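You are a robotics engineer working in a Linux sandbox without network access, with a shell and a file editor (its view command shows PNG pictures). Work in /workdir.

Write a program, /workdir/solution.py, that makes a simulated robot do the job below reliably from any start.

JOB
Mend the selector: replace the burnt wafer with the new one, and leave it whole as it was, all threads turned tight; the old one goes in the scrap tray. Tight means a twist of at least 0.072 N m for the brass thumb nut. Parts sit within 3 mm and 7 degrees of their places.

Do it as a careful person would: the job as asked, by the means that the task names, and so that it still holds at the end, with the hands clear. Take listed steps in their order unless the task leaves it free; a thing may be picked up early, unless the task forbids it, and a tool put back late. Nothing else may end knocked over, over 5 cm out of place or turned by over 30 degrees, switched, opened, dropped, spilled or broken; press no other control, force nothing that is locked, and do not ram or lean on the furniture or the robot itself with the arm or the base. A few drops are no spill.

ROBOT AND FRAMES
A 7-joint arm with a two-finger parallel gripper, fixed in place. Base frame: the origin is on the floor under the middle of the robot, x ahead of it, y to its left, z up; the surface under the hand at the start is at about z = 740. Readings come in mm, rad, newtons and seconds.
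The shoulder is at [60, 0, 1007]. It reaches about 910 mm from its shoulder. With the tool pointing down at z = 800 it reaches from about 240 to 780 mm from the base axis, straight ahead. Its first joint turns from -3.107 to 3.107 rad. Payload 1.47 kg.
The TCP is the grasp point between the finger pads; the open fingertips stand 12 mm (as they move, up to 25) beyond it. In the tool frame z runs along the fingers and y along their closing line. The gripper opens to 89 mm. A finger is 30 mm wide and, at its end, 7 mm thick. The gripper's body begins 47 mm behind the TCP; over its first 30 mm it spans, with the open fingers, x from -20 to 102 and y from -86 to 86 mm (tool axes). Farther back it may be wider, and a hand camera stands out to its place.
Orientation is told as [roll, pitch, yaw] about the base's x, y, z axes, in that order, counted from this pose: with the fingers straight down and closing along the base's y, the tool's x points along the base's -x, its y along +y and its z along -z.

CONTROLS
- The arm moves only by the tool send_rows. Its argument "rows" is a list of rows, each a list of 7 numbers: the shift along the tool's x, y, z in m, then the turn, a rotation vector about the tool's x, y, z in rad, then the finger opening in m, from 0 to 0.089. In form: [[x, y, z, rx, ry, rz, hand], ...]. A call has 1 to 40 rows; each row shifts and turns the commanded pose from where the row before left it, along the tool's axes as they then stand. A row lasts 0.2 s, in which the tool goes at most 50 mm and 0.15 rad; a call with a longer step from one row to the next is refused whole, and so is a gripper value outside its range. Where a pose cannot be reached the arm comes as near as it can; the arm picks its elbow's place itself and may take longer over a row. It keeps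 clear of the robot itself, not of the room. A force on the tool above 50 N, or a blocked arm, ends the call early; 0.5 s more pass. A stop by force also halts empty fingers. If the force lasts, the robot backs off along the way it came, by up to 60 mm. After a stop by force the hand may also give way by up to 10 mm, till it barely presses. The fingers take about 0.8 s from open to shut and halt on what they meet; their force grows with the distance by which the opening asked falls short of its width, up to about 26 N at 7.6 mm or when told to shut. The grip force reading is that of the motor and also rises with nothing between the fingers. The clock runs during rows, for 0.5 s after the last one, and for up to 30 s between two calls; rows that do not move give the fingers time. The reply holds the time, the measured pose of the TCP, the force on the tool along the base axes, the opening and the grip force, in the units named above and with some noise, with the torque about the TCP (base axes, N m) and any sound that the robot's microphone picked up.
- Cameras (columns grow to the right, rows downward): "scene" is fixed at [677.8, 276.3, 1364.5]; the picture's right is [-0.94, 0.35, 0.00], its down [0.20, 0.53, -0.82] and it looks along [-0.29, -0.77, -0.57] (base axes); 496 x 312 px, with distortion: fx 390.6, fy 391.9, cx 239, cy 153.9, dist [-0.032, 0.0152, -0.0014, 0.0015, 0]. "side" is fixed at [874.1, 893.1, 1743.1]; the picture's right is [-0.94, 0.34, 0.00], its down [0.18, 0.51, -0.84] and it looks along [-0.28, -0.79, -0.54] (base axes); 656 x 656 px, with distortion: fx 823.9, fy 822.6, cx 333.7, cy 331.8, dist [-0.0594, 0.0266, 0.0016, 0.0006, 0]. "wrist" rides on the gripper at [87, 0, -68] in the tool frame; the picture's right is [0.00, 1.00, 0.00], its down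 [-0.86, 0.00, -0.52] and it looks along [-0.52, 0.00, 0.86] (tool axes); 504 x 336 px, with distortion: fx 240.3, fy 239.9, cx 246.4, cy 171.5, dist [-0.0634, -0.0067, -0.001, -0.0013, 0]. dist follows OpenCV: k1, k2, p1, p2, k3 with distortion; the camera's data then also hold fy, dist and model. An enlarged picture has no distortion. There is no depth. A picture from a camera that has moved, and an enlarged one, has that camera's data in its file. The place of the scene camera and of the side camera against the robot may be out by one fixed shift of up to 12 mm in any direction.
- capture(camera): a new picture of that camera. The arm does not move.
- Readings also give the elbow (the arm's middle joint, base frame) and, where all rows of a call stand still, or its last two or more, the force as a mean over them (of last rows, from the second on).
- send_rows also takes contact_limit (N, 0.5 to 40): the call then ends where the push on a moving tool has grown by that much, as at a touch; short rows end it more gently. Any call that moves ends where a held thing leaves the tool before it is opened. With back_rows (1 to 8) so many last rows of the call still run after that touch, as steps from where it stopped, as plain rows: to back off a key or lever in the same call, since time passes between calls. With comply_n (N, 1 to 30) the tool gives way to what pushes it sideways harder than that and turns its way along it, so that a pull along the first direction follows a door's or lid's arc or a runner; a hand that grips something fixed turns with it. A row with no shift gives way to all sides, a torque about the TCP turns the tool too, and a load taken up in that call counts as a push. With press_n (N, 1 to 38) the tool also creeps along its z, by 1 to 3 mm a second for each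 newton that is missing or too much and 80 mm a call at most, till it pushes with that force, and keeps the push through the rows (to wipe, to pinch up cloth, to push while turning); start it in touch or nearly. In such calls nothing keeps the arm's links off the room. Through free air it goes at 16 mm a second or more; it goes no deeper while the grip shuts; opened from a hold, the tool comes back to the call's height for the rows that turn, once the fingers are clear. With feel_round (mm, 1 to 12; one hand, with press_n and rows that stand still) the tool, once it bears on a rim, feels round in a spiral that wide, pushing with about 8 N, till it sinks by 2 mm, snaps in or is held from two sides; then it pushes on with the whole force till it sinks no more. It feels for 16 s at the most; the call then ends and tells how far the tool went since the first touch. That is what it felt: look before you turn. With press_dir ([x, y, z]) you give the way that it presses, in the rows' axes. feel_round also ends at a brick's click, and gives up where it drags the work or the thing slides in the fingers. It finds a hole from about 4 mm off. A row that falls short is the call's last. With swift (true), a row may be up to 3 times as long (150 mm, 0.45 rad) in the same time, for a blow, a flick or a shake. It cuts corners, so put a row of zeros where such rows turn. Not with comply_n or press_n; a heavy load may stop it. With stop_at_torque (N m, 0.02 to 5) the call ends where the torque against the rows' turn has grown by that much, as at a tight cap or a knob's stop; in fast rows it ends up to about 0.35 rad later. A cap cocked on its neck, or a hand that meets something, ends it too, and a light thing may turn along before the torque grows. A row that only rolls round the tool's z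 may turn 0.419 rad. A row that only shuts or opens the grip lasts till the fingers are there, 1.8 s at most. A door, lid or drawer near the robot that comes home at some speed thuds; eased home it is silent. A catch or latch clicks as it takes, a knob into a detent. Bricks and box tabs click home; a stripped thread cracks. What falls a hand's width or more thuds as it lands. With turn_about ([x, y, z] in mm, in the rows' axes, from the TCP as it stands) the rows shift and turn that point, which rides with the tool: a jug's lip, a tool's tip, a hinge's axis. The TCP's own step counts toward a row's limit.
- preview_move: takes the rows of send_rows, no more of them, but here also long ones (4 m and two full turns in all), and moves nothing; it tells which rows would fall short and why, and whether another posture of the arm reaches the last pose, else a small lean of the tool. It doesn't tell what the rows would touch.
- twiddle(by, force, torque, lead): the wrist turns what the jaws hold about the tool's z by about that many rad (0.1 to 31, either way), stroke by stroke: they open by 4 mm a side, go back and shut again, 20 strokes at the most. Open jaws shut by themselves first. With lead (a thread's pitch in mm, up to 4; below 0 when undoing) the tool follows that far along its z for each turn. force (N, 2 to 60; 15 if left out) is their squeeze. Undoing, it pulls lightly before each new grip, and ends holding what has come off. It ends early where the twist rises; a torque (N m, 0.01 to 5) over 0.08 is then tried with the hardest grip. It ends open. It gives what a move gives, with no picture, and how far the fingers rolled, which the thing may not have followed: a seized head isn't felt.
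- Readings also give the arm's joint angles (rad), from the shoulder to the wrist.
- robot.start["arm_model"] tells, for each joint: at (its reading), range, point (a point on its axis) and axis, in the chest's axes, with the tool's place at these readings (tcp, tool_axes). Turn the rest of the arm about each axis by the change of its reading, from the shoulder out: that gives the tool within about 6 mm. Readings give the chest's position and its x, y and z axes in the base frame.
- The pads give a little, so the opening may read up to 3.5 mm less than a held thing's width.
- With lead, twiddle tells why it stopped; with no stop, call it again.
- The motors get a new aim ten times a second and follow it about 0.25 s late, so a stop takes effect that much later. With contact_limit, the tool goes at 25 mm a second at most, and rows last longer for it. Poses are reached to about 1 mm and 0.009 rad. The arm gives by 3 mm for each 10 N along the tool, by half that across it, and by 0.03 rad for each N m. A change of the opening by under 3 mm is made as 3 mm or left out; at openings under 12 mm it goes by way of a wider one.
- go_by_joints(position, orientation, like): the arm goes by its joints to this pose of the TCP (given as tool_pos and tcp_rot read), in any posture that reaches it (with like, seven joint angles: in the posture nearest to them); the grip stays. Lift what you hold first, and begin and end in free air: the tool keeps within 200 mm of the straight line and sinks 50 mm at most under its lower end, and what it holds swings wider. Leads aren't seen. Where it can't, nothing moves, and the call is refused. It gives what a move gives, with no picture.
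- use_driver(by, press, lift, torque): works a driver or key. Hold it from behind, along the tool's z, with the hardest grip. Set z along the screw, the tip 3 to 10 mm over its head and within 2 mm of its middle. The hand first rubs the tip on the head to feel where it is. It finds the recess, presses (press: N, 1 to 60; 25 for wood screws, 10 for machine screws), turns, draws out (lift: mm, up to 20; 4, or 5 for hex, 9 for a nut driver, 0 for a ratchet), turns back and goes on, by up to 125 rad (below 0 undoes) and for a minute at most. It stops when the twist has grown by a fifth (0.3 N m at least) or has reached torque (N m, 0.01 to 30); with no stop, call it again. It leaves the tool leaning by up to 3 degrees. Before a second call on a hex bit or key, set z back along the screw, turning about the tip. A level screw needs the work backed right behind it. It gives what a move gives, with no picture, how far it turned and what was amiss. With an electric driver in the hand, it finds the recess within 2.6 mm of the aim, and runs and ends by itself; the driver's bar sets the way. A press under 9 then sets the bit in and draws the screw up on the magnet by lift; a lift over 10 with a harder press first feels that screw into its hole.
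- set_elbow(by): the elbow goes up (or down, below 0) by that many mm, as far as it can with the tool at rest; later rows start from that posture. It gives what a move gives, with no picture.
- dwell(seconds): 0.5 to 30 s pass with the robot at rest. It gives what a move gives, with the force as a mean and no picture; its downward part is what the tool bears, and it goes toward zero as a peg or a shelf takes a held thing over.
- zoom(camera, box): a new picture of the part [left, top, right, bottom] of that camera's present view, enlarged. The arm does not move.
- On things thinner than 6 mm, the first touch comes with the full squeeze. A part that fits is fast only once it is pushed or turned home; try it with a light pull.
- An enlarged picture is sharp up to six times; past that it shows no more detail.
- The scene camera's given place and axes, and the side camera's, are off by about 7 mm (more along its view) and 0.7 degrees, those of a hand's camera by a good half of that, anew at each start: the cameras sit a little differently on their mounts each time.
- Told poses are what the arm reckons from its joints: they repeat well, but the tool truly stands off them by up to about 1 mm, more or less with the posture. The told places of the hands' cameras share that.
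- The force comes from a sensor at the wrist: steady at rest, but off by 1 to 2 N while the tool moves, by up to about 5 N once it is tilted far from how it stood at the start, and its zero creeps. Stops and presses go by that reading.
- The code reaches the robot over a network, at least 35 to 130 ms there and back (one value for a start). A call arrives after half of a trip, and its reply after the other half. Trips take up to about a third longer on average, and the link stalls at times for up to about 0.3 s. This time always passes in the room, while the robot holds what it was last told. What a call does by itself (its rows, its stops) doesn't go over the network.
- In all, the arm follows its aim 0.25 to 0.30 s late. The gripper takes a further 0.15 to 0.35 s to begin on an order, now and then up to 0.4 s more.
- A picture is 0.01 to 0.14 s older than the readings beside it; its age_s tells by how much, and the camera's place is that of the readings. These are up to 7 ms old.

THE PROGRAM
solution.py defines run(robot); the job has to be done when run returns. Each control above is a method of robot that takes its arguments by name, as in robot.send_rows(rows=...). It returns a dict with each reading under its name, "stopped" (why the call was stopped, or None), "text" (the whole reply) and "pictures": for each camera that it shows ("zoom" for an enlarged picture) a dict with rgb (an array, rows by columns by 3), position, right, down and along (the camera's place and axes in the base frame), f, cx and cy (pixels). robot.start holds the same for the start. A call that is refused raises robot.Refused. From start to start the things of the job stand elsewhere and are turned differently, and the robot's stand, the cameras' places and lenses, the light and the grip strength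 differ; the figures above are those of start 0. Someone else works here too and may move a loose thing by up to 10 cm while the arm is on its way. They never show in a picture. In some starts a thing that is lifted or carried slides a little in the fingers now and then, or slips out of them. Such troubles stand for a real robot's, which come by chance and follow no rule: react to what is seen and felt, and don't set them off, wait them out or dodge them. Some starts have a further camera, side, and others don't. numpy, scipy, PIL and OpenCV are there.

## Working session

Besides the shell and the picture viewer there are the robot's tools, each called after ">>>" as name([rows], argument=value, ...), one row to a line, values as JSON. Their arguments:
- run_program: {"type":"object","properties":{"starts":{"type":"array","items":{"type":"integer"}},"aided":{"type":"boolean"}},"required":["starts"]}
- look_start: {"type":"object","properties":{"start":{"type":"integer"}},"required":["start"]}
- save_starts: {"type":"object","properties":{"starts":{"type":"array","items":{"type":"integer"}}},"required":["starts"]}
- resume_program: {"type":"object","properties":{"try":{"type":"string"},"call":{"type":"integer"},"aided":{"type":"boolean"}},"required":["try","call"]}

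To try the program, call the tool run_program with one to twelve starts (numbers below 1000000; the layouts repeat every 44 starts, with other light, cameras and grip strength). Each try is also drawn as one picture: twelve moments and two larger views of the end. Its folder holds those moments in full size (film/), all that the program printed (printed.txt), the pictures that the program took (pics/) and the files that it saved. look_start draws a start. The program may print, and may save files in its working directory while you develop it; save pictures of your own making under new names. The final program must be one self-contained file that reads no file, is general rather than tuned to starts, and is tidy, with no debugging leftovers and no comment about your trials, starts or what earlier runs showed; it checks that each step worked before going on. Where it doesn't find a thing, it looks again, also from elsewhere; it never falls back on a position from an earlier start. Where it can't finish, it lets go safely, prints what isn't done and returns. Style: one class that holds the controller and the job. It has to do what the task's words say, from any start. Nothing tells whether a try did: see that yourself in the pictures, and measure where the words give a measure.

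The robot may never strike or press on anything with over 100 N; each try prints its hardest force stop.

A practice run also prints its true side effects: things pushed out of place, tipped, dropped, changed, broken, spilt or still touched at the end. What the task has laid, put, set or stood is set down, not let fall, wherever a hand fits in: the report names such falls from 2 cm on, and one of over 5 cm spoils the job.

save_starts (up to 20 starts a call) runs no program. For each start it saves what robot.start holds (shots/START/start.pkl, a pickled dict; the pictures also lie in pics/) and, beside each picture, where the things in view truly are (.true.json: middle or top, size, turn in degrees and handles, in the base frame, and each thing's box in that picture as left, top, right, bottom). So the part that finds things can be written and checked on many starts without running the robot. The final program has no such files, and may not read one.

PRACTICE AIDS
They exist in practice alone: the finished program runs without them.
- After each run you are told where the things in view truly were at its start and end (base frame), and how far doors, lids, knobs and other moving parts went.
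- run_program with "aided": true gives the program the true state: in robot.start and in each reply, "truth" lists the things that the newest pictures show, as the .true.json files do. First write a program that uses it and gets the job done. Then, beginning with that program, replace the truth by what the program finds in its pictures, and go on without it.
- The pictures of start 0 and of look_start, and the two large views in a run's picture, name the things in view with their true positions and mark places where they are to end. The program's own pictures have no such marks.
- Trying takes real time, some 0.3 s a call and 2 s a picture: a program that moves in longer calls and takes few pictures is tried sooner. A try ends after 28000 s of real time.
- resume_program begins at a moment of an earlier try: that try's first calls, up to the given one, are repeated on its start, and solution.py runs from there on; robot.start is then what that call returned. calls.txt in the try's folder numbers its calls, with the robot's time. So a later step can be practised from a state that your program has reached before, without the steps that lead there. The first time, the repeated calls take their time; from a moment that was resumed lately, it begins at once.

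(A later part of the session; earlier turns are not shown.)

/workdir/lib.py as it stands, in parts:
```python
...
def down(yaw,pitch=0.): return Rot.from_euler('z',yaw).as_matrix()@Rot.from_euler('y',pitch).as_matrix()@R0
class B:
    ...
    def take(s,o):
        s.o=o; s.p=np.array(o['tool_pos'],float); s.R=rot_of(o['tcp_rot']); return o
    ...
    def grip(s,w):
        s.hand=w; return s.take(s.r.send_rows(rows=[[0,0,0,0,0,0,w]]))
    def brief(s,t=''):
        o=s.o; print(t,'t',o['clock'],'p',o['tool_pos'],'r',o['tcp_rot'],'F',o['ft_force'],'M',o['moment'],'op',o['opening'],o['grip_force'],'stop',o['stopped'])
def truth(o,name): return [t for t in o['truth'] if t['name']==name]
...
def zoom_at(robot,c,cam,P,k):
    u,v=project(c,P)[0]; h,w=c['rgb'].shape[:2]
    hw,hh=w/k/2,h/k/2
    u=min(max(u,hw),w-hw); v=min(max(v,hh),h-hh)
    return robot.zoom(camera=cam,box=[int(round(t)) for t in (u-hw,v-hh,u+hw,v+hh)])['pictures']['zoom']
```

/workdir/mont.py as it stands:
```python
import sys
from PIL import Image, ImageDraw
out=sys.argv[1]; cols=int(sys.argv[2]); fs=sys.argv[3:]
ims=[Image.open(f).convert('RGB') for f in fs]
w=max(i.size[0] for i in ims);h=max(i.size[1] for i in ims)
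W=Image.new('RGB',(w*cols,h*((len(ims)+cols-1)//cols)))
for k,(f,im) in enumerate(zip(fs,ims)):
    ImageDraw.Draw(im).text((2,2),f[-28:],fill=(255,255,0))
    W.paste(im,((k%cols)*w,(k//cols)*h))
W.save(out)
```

```bash
cd /workdir; cat $(ls -d runs/* | tail -1)/printed.txt
```

```text
arrive     t   2.6 e f,l,z  0.78 -0.49 -0.10  r  -2.0   2.0  -3.4 [-1.031, 0.628, 0.258, 1.318, -0.162, 1.218, 1.595] 
zero       t   3.4 e f,l,z  0.14 -0.00 -0.30  r   2.0  -0.0  -3.4 [-1.033, 0.623, 0.26, 1.328, -0.159, 1.211, 1.593] 
zero       t   4.2 e f,l,z  0.14  0.14 -0.20  r   2.0  -0.0  -3.4 [-1.033, 0.623, 0.26, 1.328, -0.159, 1.211, 1.593] 
away       t   5.0 e f,l,z  0.18 -0.10 -0.02  r   2.0  -0.0  -3.4 [-1.028, 0.641, 0.257, 1.285, -0.159, 1.237, 1.592] 
back       t   5.7 e f,l,z -0.00  0.57  0.00  r   2.0  -0.0  -3.4 [-1.031, 0.621, 0.257, 1.328, -0.157, 1.211, 1.593] 
zero       t   6.5 e f,l,z -0.14  0.42 -0.30  r   2.0  -0.0  -3.4 [-1.031, 0.621, 0.257, 1.328, -0.157, 1.211, 1.593] 
zero       t   7.3 e f,l,z -0.21  0.49 -0.40  r   2.0  -0.0  -3.4 [-1.031, 0.621, 0.257, 1.328, -0.157, 1.211, 1.593] 
away       t   8.1 e f,l,z  0.13  0.69  0.21  r   2.0  -0.0  -3.4 [-1.026, 0.672, 0.248, 1.237, -0.159, 1.251, 1.58] 
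back       t   8.8 e f,l,z  0.00  0.42 -0.10  r   2.0  -0.0  -3.4 [-1.028, 0.621, 0.25, 1.328, -0.154, 1.211, 1.592] 
zero       t   9.6 e f,l,z  0.28  0.42 -0.10  r   2.0  -0.0  -3.4 [-1.028, 0.623, 0.25, 1.326, -0.154, 1.213, 1.592] 
zero       t  10.4 e f,l,z  0.28  0.42 -0.10  r   2.0  -0.0  -3.4 [-1.028, 0.623, 0.25, 1.326, -0.154, 1.213, 1.592] 
away       t  11.4 e f,l,z -0.51 -0.05 -0.57  r   0.0   2.0  -3.4 [-0.962, 0.646, 0.25, 1.306, -0.159, 1.21, 1.656] 
back       t  12.4 e f,l,z  0.35 -0.07 -0.70  r   3.0  -0.0  -3.4 [-1.018, 0.621, 0.234, 1.326, -0.141, 1.21, 1.585] 
zero       t  13.2 e f,l,z  0.57  0.14 -0.60  r   2.0  -0.0  -3.4 [-1.016, 0.621, 0.234, 1.325, -0.143, 1.211, 1.587] 
zero       t  13.9 e f,l,z  0.49  0.21 -0.60  r   2.0  -0.0  -3.4 [-1.016, 0.621, 0.234, 1.326, -0.143, 1.211, 1.587] 
away       t  15.5 e f,l,z  0.32  1.14 -0.13  r   2.0  -0.0  -3.4 [-1.093, 0.59, 0.26, 1.379, -0.152, 1.194, 1.541] 
back       t  16.3 e f,l,z  0.28 -0.00  0.20  r   0.0   0.0  -5.4 [-1.031, 0.625, 0.257, 1.325, -0.159, 1.213, 1.597] 
zero       t  17.9 e f,l,z -0.28  0.14  0.10  r   2.0  -0.0  -3.4 [-1.033, 0.621, 0.258, 1.328, -0.157, 1.211, 1.593] 
zero       t  18.6 e f,l,z -0.49  0.07  0.00  r   2.0  -0.0  -3.4 [-1.033, 0.621, 0.258, 1.328, -0.157, 1.211, 1.593] 
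away       t  19.6 e f,l,z -0.31  0.49 -0.73  r   3.0  -0.0  -1.4 [-1.121, 0.503, 0.237, 1.543, -0.124, 1.11, 1.503] 
back       t  20.6 e f,l,z -0.00 -0.57 -0.20  r   0.0   2.0  -5.4 [-1.042, 0.625, 0.271, 1.325, -0.168, 1.215, 1.599] 
zero       t  21.4 e f,l,z  0.21  0.21 -0.10  r   2.0  -0.0  -3.4 [-1.042, 0.625, 0.271, 1.326, -0.166, 1.213, 1.597] 
zero       t  22.2 e f,l,z  0.21  0.21 -0.10  r   2.0  -0.0  -3.4 [-1.04, 0.625, 0.271, 1.326, -0.166, 1.213, 1.599] 
away       t  23.2 e f,l,z  0.00 -0.56 -0.37  r   2.0   2.0  -3.4 [-1.072, 0.62, 0.26, 1.34, -0.159, 1.203, 1.559] 
back       t  24.1 e f,l,z  0.00  0.42 -0.30  r   2.0  -0.0  -1.4 [-1.035, 0.623, 0.262, 1.326, -0.161, 1.213, 1.593] 
zero       t  24.9 e f,l,z  0.00  0.28  0.00  r   2.0  -0.0  -3.4 [-1.035, 0.623, 0.26, 1.326, -0.161, 1.213, 1.595] 
zero       t  25.6 e f,l,z  0.00  0.28  0.00  r   2.0  -0.0  -3.4 [-1.035, 0.623, 0.26, 1.326, -0.161, 1.213, 1.595] 
away       t  26.6 e f,l,z -0.37  0.24  0.03  r   2.0  -0.0  -2.4 [-1.007, 0.572, 0.265, 1.412, -0.154, 1.178, 1.635] 
back       t  27.5 e f,l,z -0.21  0.07 -0.10  r   2.0  -0.0  -3.4 [-1.026, 0.621, 0.248, 1.328, -0.152, 1.211, 1.59] 
zero       t  28.3 e f,l,z -0.28  0.42  0.00  r   2.0  -0.0  -3.4 [-1.025, 0.62, 0.248, 1.33, -0.152, 1.211, 1.59] 
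zero       t  29.1 e f,l,z -0.28  0.42  0.00  r   2.0  -0.0  -3.4 [-1.025, 0.621, 0.248, 1.328, -0.152, 1.211, 1.59] 
away       t  30.0 e f,l,z  0.29  0.33 -0.41  r   2.0   2.0  -3.4 [-0.96, 0.787, 0.23, 1.044, -0.166, 1.33, 1.604] 
back       t  30.9 e f,l,z -0.21 -0.35 -0.10  r   2.0  -2.0  -3.4 [-1.042, 0.621, 0.271, 1.332, -0.166, 1.208, 1.597] 
zero       t  31.7 e f,l,z -0.14 -0.28 -0.10  r   2.0  -0.0  -3.4 [-1.042, 0.623, 0.271, 1.328, -0.166, 1.213, 1.597] 
zero       t  32.5 e f,l,z -0.14 -0.28 -0.20  r   2.0  -0.0  -3.4 [-1.042, 0.623, 0.271, 1.328, -0.166, 1.213, 1.597] 
away       t  33.4 e f,l,z -0.03  0.19 -0.35  r   2.0   2.0  -3.4 [-0.997, 0.686, 0.262, 1.244, -0.173, 1.234, 1.625] 
back+3z    t  34.8 e f,l,z  0.07  0.49 -0.80  r   2.0  -0.0  -3.4 [-1.033, 0.623, 0.258, 1.328, -0.159, 1.211, 1.595] 
[ 0.4  0.3 -0.8]
away       t  37.3 e f,l,z  0.21  0.27 -0.56  r   2.0  -0.0  -3.4 [-1.07, 0.599, 0.248, 1.361, -0.147, 1.201, 1.55] 
back+3z    t  38.6 e f,l,z  0.35  0.35 -0.50  r   2.0  -0.0  -3.4 [-1.025, 0.623, 0.248, 1.325, -0.152, 1.213, 1.59] 
[ 0.4 -0.1 -0.4]
away       t  41.1 e f,l,z -0.42 -0.23 -0.43  r   2.0  -0.0  -3.4 [-1.065, 0.571, 0.239, 1.41, -0.138, 1.176, 1.55] 
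back+3z    t  42.5 e f,l,z -0.07  0.21 -0.30  r   2.0  -0.0  -3.4 [-1.018, 0.62, 0.236, 1.328, -0.143, 1.21, 1.587] 
[ 0.1  0.2 -0.3]
away       t  44.8 e f,l,z -0.18 -0.27 -0.04  r   2.0   2.0  -3.4 [-1.023, 0.644, 0.279, 1.288, -0.176, 1.234, 1.623] 
back+3z    t  46.2 e f,l,z  0.14  0.42  0.00  r   2.0  -0.0  -3.4 [-1.044, 0.625, 0.274, 1.326, -0.168, 1.215, 1.6] 
[0.4 0.2 0.1]
up         t  48.7 e f,l,z -0.00 -0.14  0.30  r   2.0  -0.0  -3.4 [-1.038, 0.613, 0.272, 1.285, -0.161, 1.264, 1.593] 
slowdown   t  51.3 e f,l,z  0.21 -0.07  0.10  r   2.0  -0.0  -3.4 [-1.037, 0.625, 0.264, 1.325, -0.162, 1.215, 1.595] 
zero       t  52.0 e f,l,z  0.21 -0.07  0.10  r   2.0  -0.0  -3.4 [-1.037, 0.625, 0.264, 1.325, -0.162, 1.215, 1.595] 
up         t  52.8 e f,l,z -0.49 -0.07 -0.60  r   2.0   2.0  -3.4 [-1.031, 0.611, 0.262, 1.288, -0.155, 1.262, 1.59] 
slowdown   t  55.4 e f,l,z  0.35  0.07 -0.40  r   2.0  -0.0  -3.4 [-1.03, 0.625, 0.255, 1.325, -0.155, 1.213, 1.592] 
zero       t  56.2 e f,l,z  0.28  0.14 -0.50  r   2.0  -0.0  -3.4 [-1.03, 0.625, 0.255, 1.325, -0.155, 1.213, 1.592] 
up         t  57.0 e f,l,z -0.14  0.14 -0.60  r   2.0   2.0  -3.4 [-1.025, 0.611, 0.251, 1.288, -0.148, 1.262, 1.587] 
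slowdown   t  59.5 e f,l,z  0.42  0.28 -0.10  r   2.0  -0.0  -3.4 [-1.023, 0.623, 0.244, 1.325, -0.15, 1.213, 1.59] 
zero       t  60.3 e f,l,z  0.42  0.42 -0.10  r   2.0  -0.0  -3.4 [-1.023, 0.623, 0.244, 1.325, -0.15, 1.213, 1.588] 
up         t  61.3 e f,l,z  0.14 -0.00  0.10  r   2.0  -0.0  -3.4 [-1.018, 0.611, 0.241, 1.286, -0.143, 1.262, 1.583] 
cl down    t  62.6 e f,l,z  0.28 -0.42 -0.40  r   2.0   2.0  -3.4 [-1.018, 0.621, 0.234, 1.325, -0.143, 1.211, 1.585] 
zero       t  63.4 e f,l,z  0.28 -0.28 -0.30  r   2.0  -0.0  -3.4 [-1.018, 0.621, 0.234, 1.326, -0.143, 1.211, 1.585] 
up         t  64.2 e f,l,z -0.21  0.21 -0.60  r   2.0   2.0  -1.4 [-1.038, 0.613, 0.271, 1.288, -0.161, 1.264, 1.593] 
cl down    t  65.6 e f,l,z -0.07  0.35 -0.10  r   2.0   2.0  -3.4 [-1.035, 0.625, 0.264, 1.326, -0.161, 1.213, 1.595] 
zero       t  66.4 e f,l,z -0.07  0.49  0.30  r   2.0  -0.0  -3.4 [-1.037, 0.623, 0.264, 1.326, -0.161, 1.213, 1.595] 
up         t  67.3 e f,l,z  0.28  0.42  0.30  r   2.0  -0.0  -3.4 [-1.03, 0.613, 0.26, 1.285, -0.155, 1.264, 1.59] 
cl down    t  68.7 e f,l,z  0.71 -0.14  0.00  r   2.0  -0.0  -3.4 [-1.03, 0.625, 0.253, 1.323, -0.155, 1.215, 1.592] 
zero       t  69.5 e f,l,z  0.57 -0.00  0.20  r   2.0  -0.0  -3.4 [-1.03, 0.625, 0.253, 1.323, -0.155, 1.215, 1.592] 
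f0.0       t  70.3 e f,l,z  0.57 -0.00  0.20  r   2.0  -0.0  -3.4 [-1.03, 0.625, 0.253, 1.323, -0.155, 1.215, 1.592] 
f0.3       t  71.0 e f,l,z  0.27 -0.00  0.20  r   2.0  -0.0  -3.4 [-1.03, 0.625, 0.253, 1.323, -0.155, 1.215, 1.592] 
f0.6       t  71.8 e f,l,z -0.03  0.00  0.20  r   2.0  -0.0  -3.4 [-1.03, 0.625, 0.253, 1.323, -0.155, 1.215, 1.592] 
f0.9       t  72.6 e f,l,z -0.26 -0.07  0.20  r   2.0  -0.0  -3.4 [-1.03, 0.625, 0.253, 1.323, -0.155, 1.215, 1.592] 
f1.2       t  73.4 e f,l,z  0.43  0.35 -0.10  r   2.0  -0.0  -3.4 [-1.028, 0.628, 0.253, 1.318, -0.155, 1.216, 1.592] 
f1.5       t  74.2 e f,l,z  0.13  0.35  0.00  r   2.0  -0.0  -3.4 [-1.028, 0.628, 0.253, 1.318, -0.155, 1.216, 1.592] 
f1.8       t  75.0 e f,l,z -0.17  0.35  0.00  r   2.0  -0.0  -3.4 [-1.028, 0.628, 0.253, 1.318, -0.155, 1.216, 1.592] 
f2.1       t  75.7 e f,l,z  0.73 -0.00  0.10  r   2.0  -0.0  -3.4 [-1.026, 0.634, 0.251, 1.307, -0.157, 1.22, 1.592] 
f2.4       t  76.5 e f,l,z  0.43 -0.14  0.20  r   2.0  -0.0  -3.4 [-1.026, 0.634, 0.251, 1.307, -0.157, 1.22, 1.592] 
f2.7       t  77.3 e f,l,z  0.13 -0.14  0.20  r   2.0  -0.0  -3.4 [-1.026, 0.634, 0.251, 1.307, -0.157, 1.22, 1.592] 
f3.0       t  78.1 e f,l,z -0.10 -0.07  0.20  r   2.0  -0.0  -3.4 [-1.026, 0.634, 0.251, 1.307, -0.157, 1.22, 1.592] 
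f3.3       t  78.8 e f,l,z  0.45  0.35  0.30  r   2.0  -0.0  -3.4 [-1.025, 0.637, 0.251, 1.302, -0.157, 1.222, 1.592] 
l0.0       t  79.8 e f,l,z  0.38  0.42  0.10  r   2.0  -0.0  -3.4 [-1.025, 0.637, 0.251, 1.302, -0.157, 1.222, 1.592] 
l0.3       t  80.5 e f,l,z  0.38  0.12  0.20  r   2.0  -0.0  -3.4 [-1.025, 0.637, 0.251, 1.302, -0.157, 1.222, 1.592] 
l0.6       t  81.3 e f,l,z  0.38 -0.18  0.20  r   2.0  -0.0  -3.4 [-1.025, 0.637, 0.251, 1.302, -0.157, 1.222, 1.592] 
l0.9       t  82.1 e f,l,z  0.09  0.51 -0.10  r   2.0  -0.0  -3.4 [-1.023, 0.635, 0.251, 1.306, -0.157, 1.22, 1.593] 
l1.2       t  82.9 e f,l,z  0.16  0.14  0.10  r   2.0  -0.0  -3.4 [-1.025, 0.635, 0.251, 1.306, -0.157, 1.22, 1.593] 
l1.5       t  83.7 e f,l,z  0.09 -0.23  0.10  r   2.0  -0.0  -3.4 [-1.025, 0.635, 0.251, 1.306, -0.157, 1.22, 1.593] 
l1.8       t  84.4 e f,l,z  0.09 -0.53  0.10  r   2.0  -0.0  -3.4 [-1.025, 0.635, 0.251, 1.306, -0.157, 1.22, 1.593] 
l2.1       t  85.2 e f,l,z  0.45  0.52  0.20  r   2.0  -0.0  -3.4 [-1.021, 0.637, 0.251, 1.302, -0.157, 1.222, 1.595] 
l2.4       t  86.0 e f,l,z  0.38  0.15  0.00  r   2.0  -0.0  -3.4 [-1.021, 0.637, 0.251, 1.302, -0.157, 1.222, 1.595] 
l2.7       t  86.8 e f,l,z  0.38 -0.15  0.10  r   2.0  -0.0  -3.4 [-1.021, 0.637, 0.251, 1.302, -0.157, 1.222, 1.595] 
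l3.0       t  87.6 e f,l,z  0.38 -0.45  0.10  r   2.0  -0.0  -3.4 [-1.021, 0.637, 0.251, 1.302, -0.157, 1.222, 1.595] 
l3.3       t  88.3 e f,l,z -0.05  0.24  0.00  r   2.0  -0.0  -3.4 [-1.021, 0.635, 0.251, 1.306, -0.157, 1.22, 1.597] 
z0.0       t  89.1 e f,l,z  0.02  0.16  0.10  r   2.0  -0.0  -3.4 [-1.021, 0.635, 0.251, 1.306, -0.157, 1.22, 1.597] 
z1.0       t  89.9 e f,l,z  0.09 -0.05 -0.20  r   2.0  -0.0  -3.4 [-1.021, 0.635, 0.251, 1.307, -0.157, 1.218, 1.597] 
z2.0       t  90.7 e f,l,z -0.05  0.24 -0.20  r   2.0  -0.0  -3.4 [-1.021, 0.637, 0.251, 1.311, -0.157, 1.215, 1.597] 
z3.0       t  91.5 e f,l,z -0.05 -0.05 -0.30  r   2.0  -0.0  -3.4 [-1.021, 0.637, 0.251, 1.312, -0.157, 1.213, 1.597] 
z4.0       t  92.2 e f,l,z -0.19  0.24 -0.40  r   2.0  -0.0  -3.4 [-1.021, 0.637, 0.25, 1.314, -0.157, 1.21, 1.597] 
z5.0       t  93.0 e f,l,z  0.02  0.02 -0.40  r   2.0  -0.0  -3.4 [-1.021, 0.637, 0.25, 1.318, -0.157, 1.206, 1.597] 
z6.0       t  93.8 e f,l,z -0.12  0.16 -0.50  r   2.0  -0.0  -3.4 [-1.019, 0.639, 0.25, 1.319, -0.157, 1.204, 1.597] 
z7.0       t  94.6 e f,l,z -0.12  0.16  0.40  r   2.0  -0.0  -3.4 [-1.021, 0.639, 0.25, 1.319, -0.157, 1.204, 1.597] 
z8.0       t  95.4 e f,l,z  0.09  0.09 -0.20  r   2.0  -0.0  -3.4 [-1.019, 0.641, 0.25, 1.321, -0.157, 1.199, 1.597] 
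z9.0       t  96.1 e f,l,z -0.12  0.16 -0.60  r   2.0  -0.0  -3.4 [-1.019, 0.641, 0.248, 1.325, -0.157, 1.197, 1.597] 
z10.0      t  96.9 e f,l,z  0.09 -0.05 -0.40  r   2.0  -0.0  -3.4 [-1.019, 0.641, 0.248, 1.326, -0.157, 1.194, 1.599] 
z11.0      t  97.7 e f,l,z -0.12  0.16 -0.20  r   2.0  -0.0  -3.4 [-1.019, 0.642, 0.248, 1.326, -0.157, 1.192, 1.599] 
```

```bash
cd /workdir; cat > lib2.py <<'E'
def tip(w): return 25.2-55+math.sqrt(55**2-(w/2-9)**2)
class C(B):
    def __init__(s,robot):
        B.__init__(s,robot); s.cp=s.p.copy(); s.cR=s.R.copy(); s.hand=s.o['opening']/1000
    def sync(s): s.cp=s.p.copy(); s.cR=s.R.copy()
    def mv(s,P,R=None,hand=None,step=40,z=0,t=None,**kw):
        R=s.cR if R is None else R
        if hand is not None: s.hand=hand/1000
        P=np.array(P,float)
        rows=s.rows(P,R,s.hand,step,0.14,s.cp,s.cR)+[[0,0,0,0,0,0,s.hand]]*z
        for i in range(0,len(rows),40):
            o=s.take(s.r.send_rows(rows=rows[i:i+40],**kw))
            if o['stopped']: break
        if o['stopped']:
            d=P-s.cp; n=d@d
            s.cp=s.cp+d*((s.p-s.cp)@d/n if n>1e-9 else 0); s.cR=R
        else: s.cp=P; s.cR=R
        if t: s.brief(t)
        return o
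    def at(s,z): return np.array([s.cp[0],s.cp[1],z])
    def g(s,w,t=None):
        s.grip(w/1000)
        if t: s.brief(t)
    def show(s,*names):
        s.take(s.r.capture(camera='side'))
        for n in names:
            for t in truth(s.o,n): print('   ',n,t.get('centre'),t['yaw'],t.get('tilt'))
        return s.o['pictures']['side']
E
cat > body.py <<'E'
def run(robot):
    b=C(robot)
    c=np.array([477.3,-477.3,0]); yaw=math.radians(-45)
    f=np.array([math.cos(yaw),math.sin(yaw),0]); l=np.array([-f[1],f[0],0]); Z=np.array([0,0,1.])
    R=down(yaw+math.pi/2)
    def pics(P,k=5):
        w=robot.capture(camera='wrist')['pictures']['wrist']
        zoom_at(robot,w,'wrist',P,2.5)
        zoom_at(robot,robot.start['pictures']['side'],'side',P,6)
    b.mv(c+Z*930,R,hand=40,z=1,t='over')
    pics(c+Z*860)
    b.mv(c+Z*878,step=10,z=1,t='down')
    b.g(0,'grip knob')
    pics(c+Z*860)
    for i in range(8):
        b.mv(b.at(b.cp[2]+2),step=1,t='pull')
    b.mv(b.at(930),t='up')
    pics(c+Z*880)
    b.show('selector knob')
    K=c-170*f
    b.mv(K+Z*930,t='over park')
    b.mv(K+Z*780,t='over park')
    b.mv(K+Z*760,step=2,contact_limit=3,t='set')
    b.g(40,'open')
    b.mv(b.at(930))
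    b.show('selector knob')
    N=c+32*l
    b.mv(N+Z*930,hand=30,z=1)
    pics(N+Z*860)
    b.mv(N+Z*875.5,step=10,z=1,t='nut')
    for i in range(4):
        o=b.take(robot.twiddle(by=-31,force=15,lead=-0.7)); print(o['text'])
        b.show('brass thumb nut')
        pics(N+Z*860)
        if o['opening']<20: break
E
cat lib.py lib2.py body.py > solution.py
```

```text
(no output)
```

>>> run_program(starts=[0], aided=true)

```text
start 0: the program crashed; ended at 17 s after 22 calls; force stops 0; side effects: ls knob is still touched; picture: runs/008_start0/film.png
truly, at the start (base frame, mm): switch spacer middle [500.0, -455.0, 783.0], turned -135.0 degrees; switch spacer middle [500.0, -455.0, 807.0], turned -135.0 degrees; switch spacer middle [500.0, -455.0, 831.0], turned -135.0 degrees; green wafer middle [477.0, -477.0, 795.0], turned -135.0 degrees; new wafer middle [269.0, -551.0, 765.0], turned -136.0 degrees; scale plate middle [477.0, -477.0, 842.0], turned -135.0 degrees; brass thumb nut middle [500.0, -455.0, 852.0], turned -135.0 degrees; brass thumb nut middle [455.0, -500.0, 852.0], turned -135.0 degrees; selector knob middle [477.0, -477.0, 858.0], turned -135.0 degrees; burnt wafer middle [477.0, -477.0, 819.0], turned -135.0 degrees; scrap top [684.0, -359.0, 744.0], turned -155.0 degrees; parking board middle [339.0, -622.0, 751.0], turned -136.0 degrees
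truly, at the end (base frame, mm): switch spacer middle [500.0, -455.0, 783.0], turned -135.0 degrees; switch spacer middle [500.0, -455.0, 807.0], turned -135.0 degrees; switch spacer middle [500.0, -455.0, 831.0], turned -135.0 degrees; green wafer middle [477.0, -477.0, 795.0], turned -135.0 degrees; new wafer middle [269.0, -551.0, 765.0], turned -136.0 degrees; scale plate middle [477.0, -477.0, 842.0], turned -135.0 degrees; brass thumb nut middle [500.0, -455.0, 852.0], turned -135.0 degrees; brass thumb nut middle [455.0, -500.0, 852.0], turned -135.0 degrees; selector knob middle [478.0, -477.0, 910.0], turned -135.0 degrees; burnt wafer middle [477.0, -477.0, 819.0], turned -135.0 degrees; scrap top [684.0, -359.0, 744.0], turned -155.0 degrees; selector base middle [477.0, -477.0, 800.0], turned -135.0 degrees; parking board middle [339.0, -622.0, 751.0], turned -136.0 degrees; scrap tray middle [684.0, -359.0, 752.0], turned -155.0 degrees; selector leaflet middle [611.0, -788.0, 873.0], turned -139.0 degrees
over t 2.8 p [477.2, -477.1, 929.5] r [-0.004, 0.002, 0.789] F [0.1, 0.1, -0.1] M [-0.01, 0.02, 0.0] op 40.3 0.0 stop None
down t 4.9 p [477.0, -477.2, 877.2] r [0.0, 0.0, 0.787] F [0.5, 0.0, 0.2] M [-0.01, 0.07, 0.0] op 40.3 0.1 stop None
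grip knob t 6.3 p [477.1, -477.4, 877.3] r [-0.002, 0.0, 0.787] F [1.1, -1.1, 0.1] M [0.01, 0.04, 0.0] op 23.7 25.8 stop None
pull t 7.4 p [477.2, -477.5, 877.3] r [0.0, 0.0, 0.787] F [1.5, -1.1, -3.3] M [-0.04, 0.03, 0.0] op 23.7 25.8 stop None
pull t 9.2 p [477.5, -477.4, 880.2] r [0.0, 0.0, 0.787] F [0.1, -0.3, -0.2] M [0.04, 0.02, 0.0] op 23.7 25.7 stop None
pull t 11.0 p [477.5, -477.5, 883.4] r [0.0, 0.0, 0.787] F [0.2, 0.1, -0.1] M [-0.02, 0.03, 0.0] op 23.7 25.8 stop None
pull t 12.0 p [477.4, -477.4, 885.8] r [0.0, 0.0, 0.787] F [0.3, 0.0, -0.1] M [-0.01, 0.05, 0.01] op 23.7 26.0 stop None
pull t 12.9 p [477.4, -477.4, 887.9] r [0.0, 0.0, 0.787] F [0.0, 0.0, -0.3] M [0.0, 0.01, 0.0] op 23.7 25.8 stop None
pull t 13.9 p [477.2, -477.3, 889.3] r [0.0, 0.0, 0.787] F [-0.1, -0.2, 0.2] M [0.03, -0.01, 0.0] op 23.7 25.4 stop None
pull t 14.9 p [476.9, -477.2, 891.8] r [0.0, 0.0, 0.787] F [0.3, -0.4, 0.1] M [0.06, 0.06, 0.0] op 23.7 25.8 stop None
pull t 15.9 p [477.0, -477.2, 893.3] r [0.0, 0.0, 0.787] F [0.4, -0.3, -0.3] M [0.05, 0.06, 0.0] op 23.7 25.9 stop None
up t 16.8 p [477.4, -477.2, 930.1] r [0.0, 0.0, 0.787] F [0.4, 0.1, -0.4] M [-0.02, 0.07, 0.01] op 23.7 25.5 stop None
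Traceback (most recent call last):
  File "solution.py", line 91, in run
    b.show('selector knob')
    ~~~~~~^^^^^^^^^^^^^^^^^
  File "solution.py", line 69, in show
    s.take(s.r.capture(camera='side'))
    ~~~~~~^^^^^^^^^^^^^^^^^^^^^^^^^^^^
  File "solution.py", line 10, in take
    s.o=o; s.p=np.array(o['tool_pos'],float); s.R=rot_of(o['tcp_rot']); return o
                        ~^^^^^^^^^^^^
KeyError: 'tool_pos'
```

```bash
cd /workdir; d=$(ls -d runs/* | tail -1); cat $d/printed.txt; ls $d/pics/*.png
```

```text
over t 2.8 p [477.2, -477.1, 929.5] r [-0.004, 0.002, 0.789] F [0.1, 0.1, -0.1] M [-0.01, 0.02, 0.0] op 40.3 0.0 stop None
down t 4.9 p [477.0, -477.2, 877.2] r [0.0, 0.0, 0.787] F [0.5, 0.0, 0.2] M [-0.01, 0.07, 0.0] op 40.3 0.1 stop None
grip knob t 6.3 p [477.1, -477.4, 877.3] r [-0.002, 0.0, 0.787] F [1.1, -1.1, 0.1] M [0.01, 0.04, 0.0] op 23.7 25.8 stop None
pull t 7.4 p [477.2, -477.5, 877.3] r [0.0, 0.0, 0.787] F [1.5, -1.1, -3.3] M [-0.04, 0.03, 0.0] op 23.7 25.8 stop None
pull t 9.2 p [477.5, -477.4, 880.2] r [0.0, 0.0, 0.787] F [0.1, -0.3, -0.2] M [0.04, 0.02, 0.0] op 23.7 25.7 stop None
pull t 11.0 p [477.5, -477.5, 883.4] r [0.0, 0.0, 0.787] F [0.2, 0.1, -0.1] M [-0.02, 0.03, 0.0] op 23.7 25.8 stop None
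pull t 12.0 p [477.4, -477.4, 885.8] r [0.0, 0.0, 0.787] F [0.3, 0.0, -0.1] M [-0.01, 0.05, 0.01] op 23.7 26.0 stop None
pull t 12.9 p [477.4, -477.4, 887.9] r [0.0, 0.0, 0.787] F [0.0, 0.0, -0.3] M [0.0, 0.01, 0.0] op 23.7 25.8 stop None
pull t 13.9 p [477.2, -477.3, 889.3] r [0.0, 0.0, 0.787] F [-0.1, -0.2, 0.2] M [0.03, -0.01, 0.0] op 23.7 25.4 stop None
pull t 14.9 p [476.9, -477.2, 891.8] r [0.0, 0.0, 0.787] F [0.3, -0.4, 0.1] M [0.06, 0.06, 0.0] op 23.7 25.8 stop None
pull t 15.9 p [477.0, -477.2, 893.3] r [0.0, 0.0, 0.787] F [0.4, -0.3, -0.3] M [0.05, 0.06, 0.0] op 23.7 25.9 stop None
up t 16.8 p [477.4, -477.2, 930.1] r [0.0, 0.0, 0.787] F [0.4, 0.1, -0.4] M [-0.02, 0.07, 0.01] op 23.7 25.5 stop None
Traceback (most recent call last):
  File "solution.py", line 91, in run
    b.show('selector knob')
    ~~~~~~^^^^^^^^^^^^^^^^^
  File "solution.py", line 69, in show
    s.take(s.r.capture(camera='side'))
    ~~~~~~^^^^^^^^^^^^^^^^^^^^^^^^^^^^
  File "solution.py", line 10, in take
    s.o=o; s.p=np.array(o['tool_pos'],float); s.R=rot_of(o['tcp_rot']); return o
                        ~^^^^^^^^^^^^
KeyError: 'tool_pos'
runs/008_start0/pics/000_scene.png
runs/008_start0/pics/000_side.png
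runs/008_start0/pics/000_wrist.png
runs/008_start0/pics/002_wrist.png
runs/008_start0/pics/003_zoom.png
runs/008_start0/pics/004_zoom.png
runs/008_start0/pics/008_wrist.png
runs/008_start0/pics/009_zoom.png
runs/008_start0/pics/010_zoom.png
runs/008_start0/pics/021_wrist.png
runs/008_start0/pics/022_zoom.png
runs/008_start0/pics/023_zoom.png
runs/008_start0/pics/024_side.png
```

```bash
cd /workdir; python3 - <<'E'
s=open('lib2.py').read()
s=s.replace("s.take(s.r.capture(camera='side'))","o=s.r.capture(camera='side')").replace("truth(s.o,n)","truth(o,n)").replace("return s.o['pictures']['side']","return o['pictures']['side']")
open('lib2.py','w').write(s)
E
cat lib.py lib2.py body.py > solution.py
```

```text
(no output)
```

>>> run_program(starts=[0], aided=true)

```text
start 0: the program ran to its end; ended at 203 s after 48 calls; force stops 0; side effects: ls nut0 is still touched; picture: runs/009_start0/film.png
truly, at the start (base frame, mm): switch spacer middle [500.0, -455.0, 783.0], turned -135.0 degrees; switch spacer middle [500.0, -455.0, 807.0], turned -135.0 degrees; switch spacer middle [500.0, -455.0, 831.0], turned -135.0 degrees; green wafer middle [477.0, -477.0, 795.0], turned -135.0 degrees; new wafer middle [269.0, -551.0, 765.0], turned -136.0 degrees; scale plate middle [477.0, -477.0, 842.0], turned -135.0 degrees; brass thumb nut middle [500.0, -455.0, 852.0], turned -135.0 degrees; brass thumb nut middle [455.0, -500.0, 852.0], turned -135.0 degrees; selector knob middle [477.0, -477.0, 858.0], turned -135.0 degrees; burnt wafer middle [477.0, -477.0, 819.0], turned -135.0 degrees; scrap top [684.0, -359.0, 744.0], turned -155.0 degrees; parking board middle [339.0, -622.0, 751.0], turned -136.0 degrees
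truly, at the end (base frame, mm): switch spacer middle [500.0, -455.0, 783.0], turned -135.0 degrees; switch spacer middle [500.0, -455.0, 807.0], turned -135.0 degrees; switch spacer middle [500.0, -455.0, 831.0], turned -135.0 degrees; green wafer middle [477.0, -477.0, 795.0], turned -135.0 degrees; new wafer middle [269.0, -551.0, 765.0], turned -136.0 degrees; scale plate middle [477.0, -477.0, 842.0], turned -135.0 degrees; brass thumb nut middle [500.0, -454.0, 862.0], turned -55.0 degrees; brass thumb nut middle [455.0, -500.0, 852.0], turned -135.0 degrees; selector knob middle [357.0, -357.0, 750.0], turned -135.0 degrees; burnt wafer middle [477.0, -477.0, 819.0], turned -135.0 degrees; scrap top [684.0, -359.0, 744.0], turned -155.0 degrees; selector base middle [477.0, -477.0, 800.0], turned -135.0 degrees; scrap tray middle [684.0, -359.0, 752.0], turned -155.0 degrees; parking board middle [339.0, -622.0, 751.0], turned -136.0 degrees; selector leaflet middle [611.0, -788.0, 873.0], turned -139.0 degrees
, 0.07, 0.01] op 23.7 25.5 stop None
    selector knob [478.0, -477.0, 910.0] -135.0 0
over park t 19.4 p [358.1, -357.6, 929.6] r [0.0, 0.0, 0.787] F [0.1, -0.4, -0.1] M [0.05, 0.01, 0.01] op 23.7 25.4 stop None
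over park t 21.6 p [356.7, -357.8, 779.8] r [0.0, 0.0, 0.787] F [0.2, -0.2, -0.1] M [0.03, 0.03, 0.0] op 23.7 25.6 stop None
set t 23.7 p [357.0, -358.2, 769.6] r [0.0, 0.0, 0.787] F [0.0, -0.2, 0.6] M [0.04, 0.03, 0.02] op 23.7 25.7 stop stopped in row 8: the force on the tool changed by as much as was asked; the commanded pose now lies on the row's line, as far along as the tool got
open t 24.9 p [357.6, -357.1, 769.5] r [0.0, 0.0, 0.787] F [0.3, -0.3, -0.1] M [0.04, 0.06, 0.0] op 39.5 0.0 stop None
    selector knob [357.0, -357.0, 750.0] -135.0 0
nut t 30.6 p [500.1, -455.1, 875.5] r [0.0, 0.0, 0.787] F [0.5, -0.1, -0.2] M [0.01, 0.08, 0.01] op 29.6 0.1 stop None
clock: 96.9
tool_pos: [500.0, -454.7, 877.7]
tcp_rot: [0.002, -0.011, -0.785]
ft_force: [0.5, -0.1, 0.0]
mean force: [0.53, -0.06, 0.06]
moment: [0.01, 0.07, 0.0]
opening: 28.9
grip_force: 0.0
joint angles: [-1.154, 0.684, 0.49, 1.414, -0.337, 1.117, -2.971]
elbow: [172.1, -191.9, 1205.0]
chest position: [0.1, -0.0, 1007.1]
chest axes: [[1.0, 0.0, 0.0], [0.0, 1.0, 0.0], [0.0, 0.0, 1.0]]
fingers rolled: -17.279
strokes: 6
    brass thumb nut [500.0, -455.0, 854.0] 135.0 0
    brass thumb nut [455.0, -500.0, 852.0] -135.0 0
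clock: 171.8
tool_pos: [499.8, -454.6, 879.5]
tcp_rot: [0.011, -0.014, -0.958]
ft_force: [0.0, 0.0, 0.2]
mean force: [0.07, -0.08, 0.13]
moment: [0.0, 0.0, -0.01]
opening: 28.9
grip_force: 0.0
joint angles: [-1.028, 0.642, 0.305, 1.426, -0.195, 1.087, -2.876]
elbow: [185.0, -176.9, 1212.1]
chest position: [0.1, -0.0, 1007.1]
chest axes: [[1.0, 0.0, 0.0], [0.0, 1.0, 0.0], [0.0, 0.0, 1.0]]
fingers rolled: -15.533
strokes: 6
    brass thumb nut [500.0, -455.0, 856.0] -55.0 0
    brass thumb nut [455.0, -500.0, 852.0] -135.0 0
clock: 202.6
tool_pos: [500.0, -454.2, 885.5]
tcp_rot: [0.01, -0.009, -0.962]
ft_force: [0.8, 0.1, -0.4]
moment: [-0.02, 0.13, -0.01]
opening: 18.5
grip_force: 26.0
joint angles: [-1.011, 0.637, 0.284, 1.412, -0.178, 1.108, -2.882]
elbow: [187.0, -173.9, 1212.0]
chest position: [0.1, -0.0, 1007.1]
chest axes: [[1.0, 0.0, 0.0], [0.0, 1.0, 0.0], [0.0, 0.0, 1.0]]
fingers rolled: -6.283
strokes: 3
stopped: it has come off its thread and is still held
    brass thumb nut [500.0, -454.0, 862.0] -55.0 1
    brass thumb nut [455.0, -500.0, 852.0] -135.0 0
```

```bash
cd /workdir; d=$(ls -d runs/* | tail -1); tail -n +13 $d/printed.txt; ls $d/pics/*.png; cat $d/calls.txt | tail -30
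```

```text
    selector knob [478.0, -477.0, 910.0] -135.0 0
over park t 19.4 p [358.1, -357.6, 929.6] r [0.0, 0.0, 0.787] F [0.1, -0.4, -0.1] M [0.05, 0.01, 0.01] op 23.7 25.4 stop None
over park t 21.6 p [356.7, -357.8, 779.8] r [0.0, 0.0, 0.787] F [0.2, -0.2, -0.1] M [0.03, 0.03, 0.0] op 23.7 25.6 stop None
set t 23.7 p [357.0, -358.2, 769.6] r [0.0, 0.0, 0.787] F [0.0, -0.2, 0.6] M [0.04, 0.03, 0.02] op 23.7 25.7 stop stopped in row 8: the force on the tool changed by as much as was asked; the commanded pose now lies on the row's line, as far along as the tool got
open t 24.9 p [357.6, -357.1, 769.5] r [0.0, 0.0, 0.787] F [0.3, -0.3, -0.1] M [0.04, 0.06, 0.0] op 39.5 0.0 stop None
    selector knob [357.0, -357.0, 750.0] -135.0 0
nut t 30.6 p [500.1, -455.1, 875.5] r [0.0, 0.0, 0.787] F [0.5, -0.1, -0.2] M [0.01, 0.08, 0.01] op 29.6 0.1 stop None
clock: 96.9
tool_pos: [500.0, -454.7, 877.7]
tcp_rot: [0.002, -0.011, -0.785]
ft_force: [0.5, -0.1, 0.0]
mean force: [0.53, -0.06, 0.06]
moment: [0.01, 0.07, 0.0]
opening: 28.9
grip_force: 0.0
joint angles: [-1.154, 0.684, 0.49, 1.414, -0.337, 1.117, -2.971]
elbow: [172.1, -191.9, 1205.0]
chest position: [0.1, -0.0, 1007.1]
chest axes: [[1.0, 0.0, 0.0], [0.0, 1.0, 0.0], [0.0, 0.0, 1.0]]
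fingers rolled: -17.279
strokes: 6
    brass thumb nut [500.0, -455.0, 854.0] 135.0 0
    brass thumb nut [455.0, -500.0, 852.0] -135.0 0
clock: 171.8
tool_pos: [499.8, -454.6, 879.5]
tcp_rot: [0.011, -0.014, -0.958]
ft_force: [0.0, 0.0, 0.2]
mean force: [0.07, -0.08, 0.13]
moment: [0.0, 0.0, -0.01]
opening: 28.9
grip_force: 0.0
joint angles: [-1.028, 0.642, 0.305, 1.426, -0.195, 1.087, -2.876]
elbow: [185.0, -176.9, 1212.1]
chest position: [0.1, -0.0, 1007.1]
chest axes: [[1.0, 0.0, 0.0], [0.0, 1.0, 0.0], [0.0, 0.0, 1.0]]
fingers rolled: -15.533
strokes: 6
    brass thumb nut [500.0, -455.0, 856.0] -55.0 0
    brass thumb nut [455.0, -500.0, 852.0] -135.0 0
clock: 202.6
tool_pos: [500.0, -454.2, 885.5]
tcp_rot: [0.01, -0.009, -0.962]
ft_force: [0.8, 0.1, -0.4]
moment: [-0.02, 0.13, -0.01]
opening: 18.5
grip_force: 26.0
joint angles: [-1.011, 0.637, 0.284, 1.412, -0.178, 1.108, -2.882]
elbow: [187.0, -173.9, 1212.0]
chest position: [0.1, -0.0, 1007.1]
chest axes: [[1.0, 0.0, 0.0], [0.0, 1.0, 0.0], [0.0, 0.0, 1.0]]
fingers rolled: -6.283
strokes: 3
stopped: it has come off its thread and is still held
    brass thumb nut [500.0, -454.0, 862.0] -55.0 1
    brass thumb nut [455.0, -500.0, 852.0] -135.0 0
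runs/009_start0/pics/000_scene.png
runs/009_start0/pics/000_side.png
runs/009_start0/pics/000_wrist.png
runs/009_start0/pics/002_wrist.png
runs/009_start0/pics/003_zoom.png
runs/009_start0/pics/004_zoom.png
runs/009_start0/pics/008_wrist.png
runs/009_start0/pics/009_zoom.png
runs/009_start0/pics/010_zoom.png
runs/009_start0/pics/021_wrist.png
runs/009_start0/pics/022_zoom.png
runs/009_start0/pics/023_zoom.png
runs/009_start0/pics/024_side.png
runs/009_start0/pics/032_side.png
runs/009_start0/pics/034_wrist.png
runs/009_start0/pics/035_zoom.png
runs/009_start0/pics/036_zoom.png
runs/009_start0/pics/041_side.png
runs/009_start0/pics/042_wrist.png
runs/009_start0/pics/043_zoom.png
runs/009_start0/pics/044_zoom.png
runs/009_start0/pics/047_side.png
runs/009_start0/pics/048_wrist.png
runs/009_start0/pics/049_zoom.png
runs/009_start0/pics/050_zoom.png
runs/009_start0/pics/053_side.png
runs/009_start0/pics/054_wrist.png
runs/009_start0/pics/055_zoom.png
runs/009_start0/pics/056_zoom.png
19 16.9 s capture
20 16.9 s zoom
21 17.0 s zoom
22 17.0 s capture
23 19.4 s send_rows
24 21.6 s send_rows
25 23.7 s send_rows
26 24.9 s send_rows
27 26.6 s send_rows
28 26.6 s capture
29 28.4 s send_rows
30 28.5 s capture
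31 28.5 s zoom
32 28.6 s zoom
33 30.6 s send_rows
34 96.9 s twiddle
35 97.0 s capture
36 97.0 s capture
37 97.1 s zoom
38 97.1 s zoom
39 171.8 s twiddle
40 171.9 s capture
41 171.9 s capture
42 172.0 s zoom
43 172.0 s zoom
44 202.6 s twiddle
45 202.7 s capture
46 202.7 s capture
47 202.8 s zoom
48 202.8 s zoom
```

```bash
cd /workdir/runs/009_start0/pics; python3 /workdir/mont.py /workdir/m1.png 3 002_wrist.png 003_zoom.png 008_wrist.png 009_zoom.png 021_wrist.png 022_zoom.png 034_wrist.png 035_zoom.png 042_wrist.png 043_zoom.png 054_wrist.png 055_zoom.png; python3 /workdir/mont.py /workdir/m2.png 2 010_zoom.png 023_zoom.png 050_zoom.png 056_zoom.png
```

```text
(no output)
```

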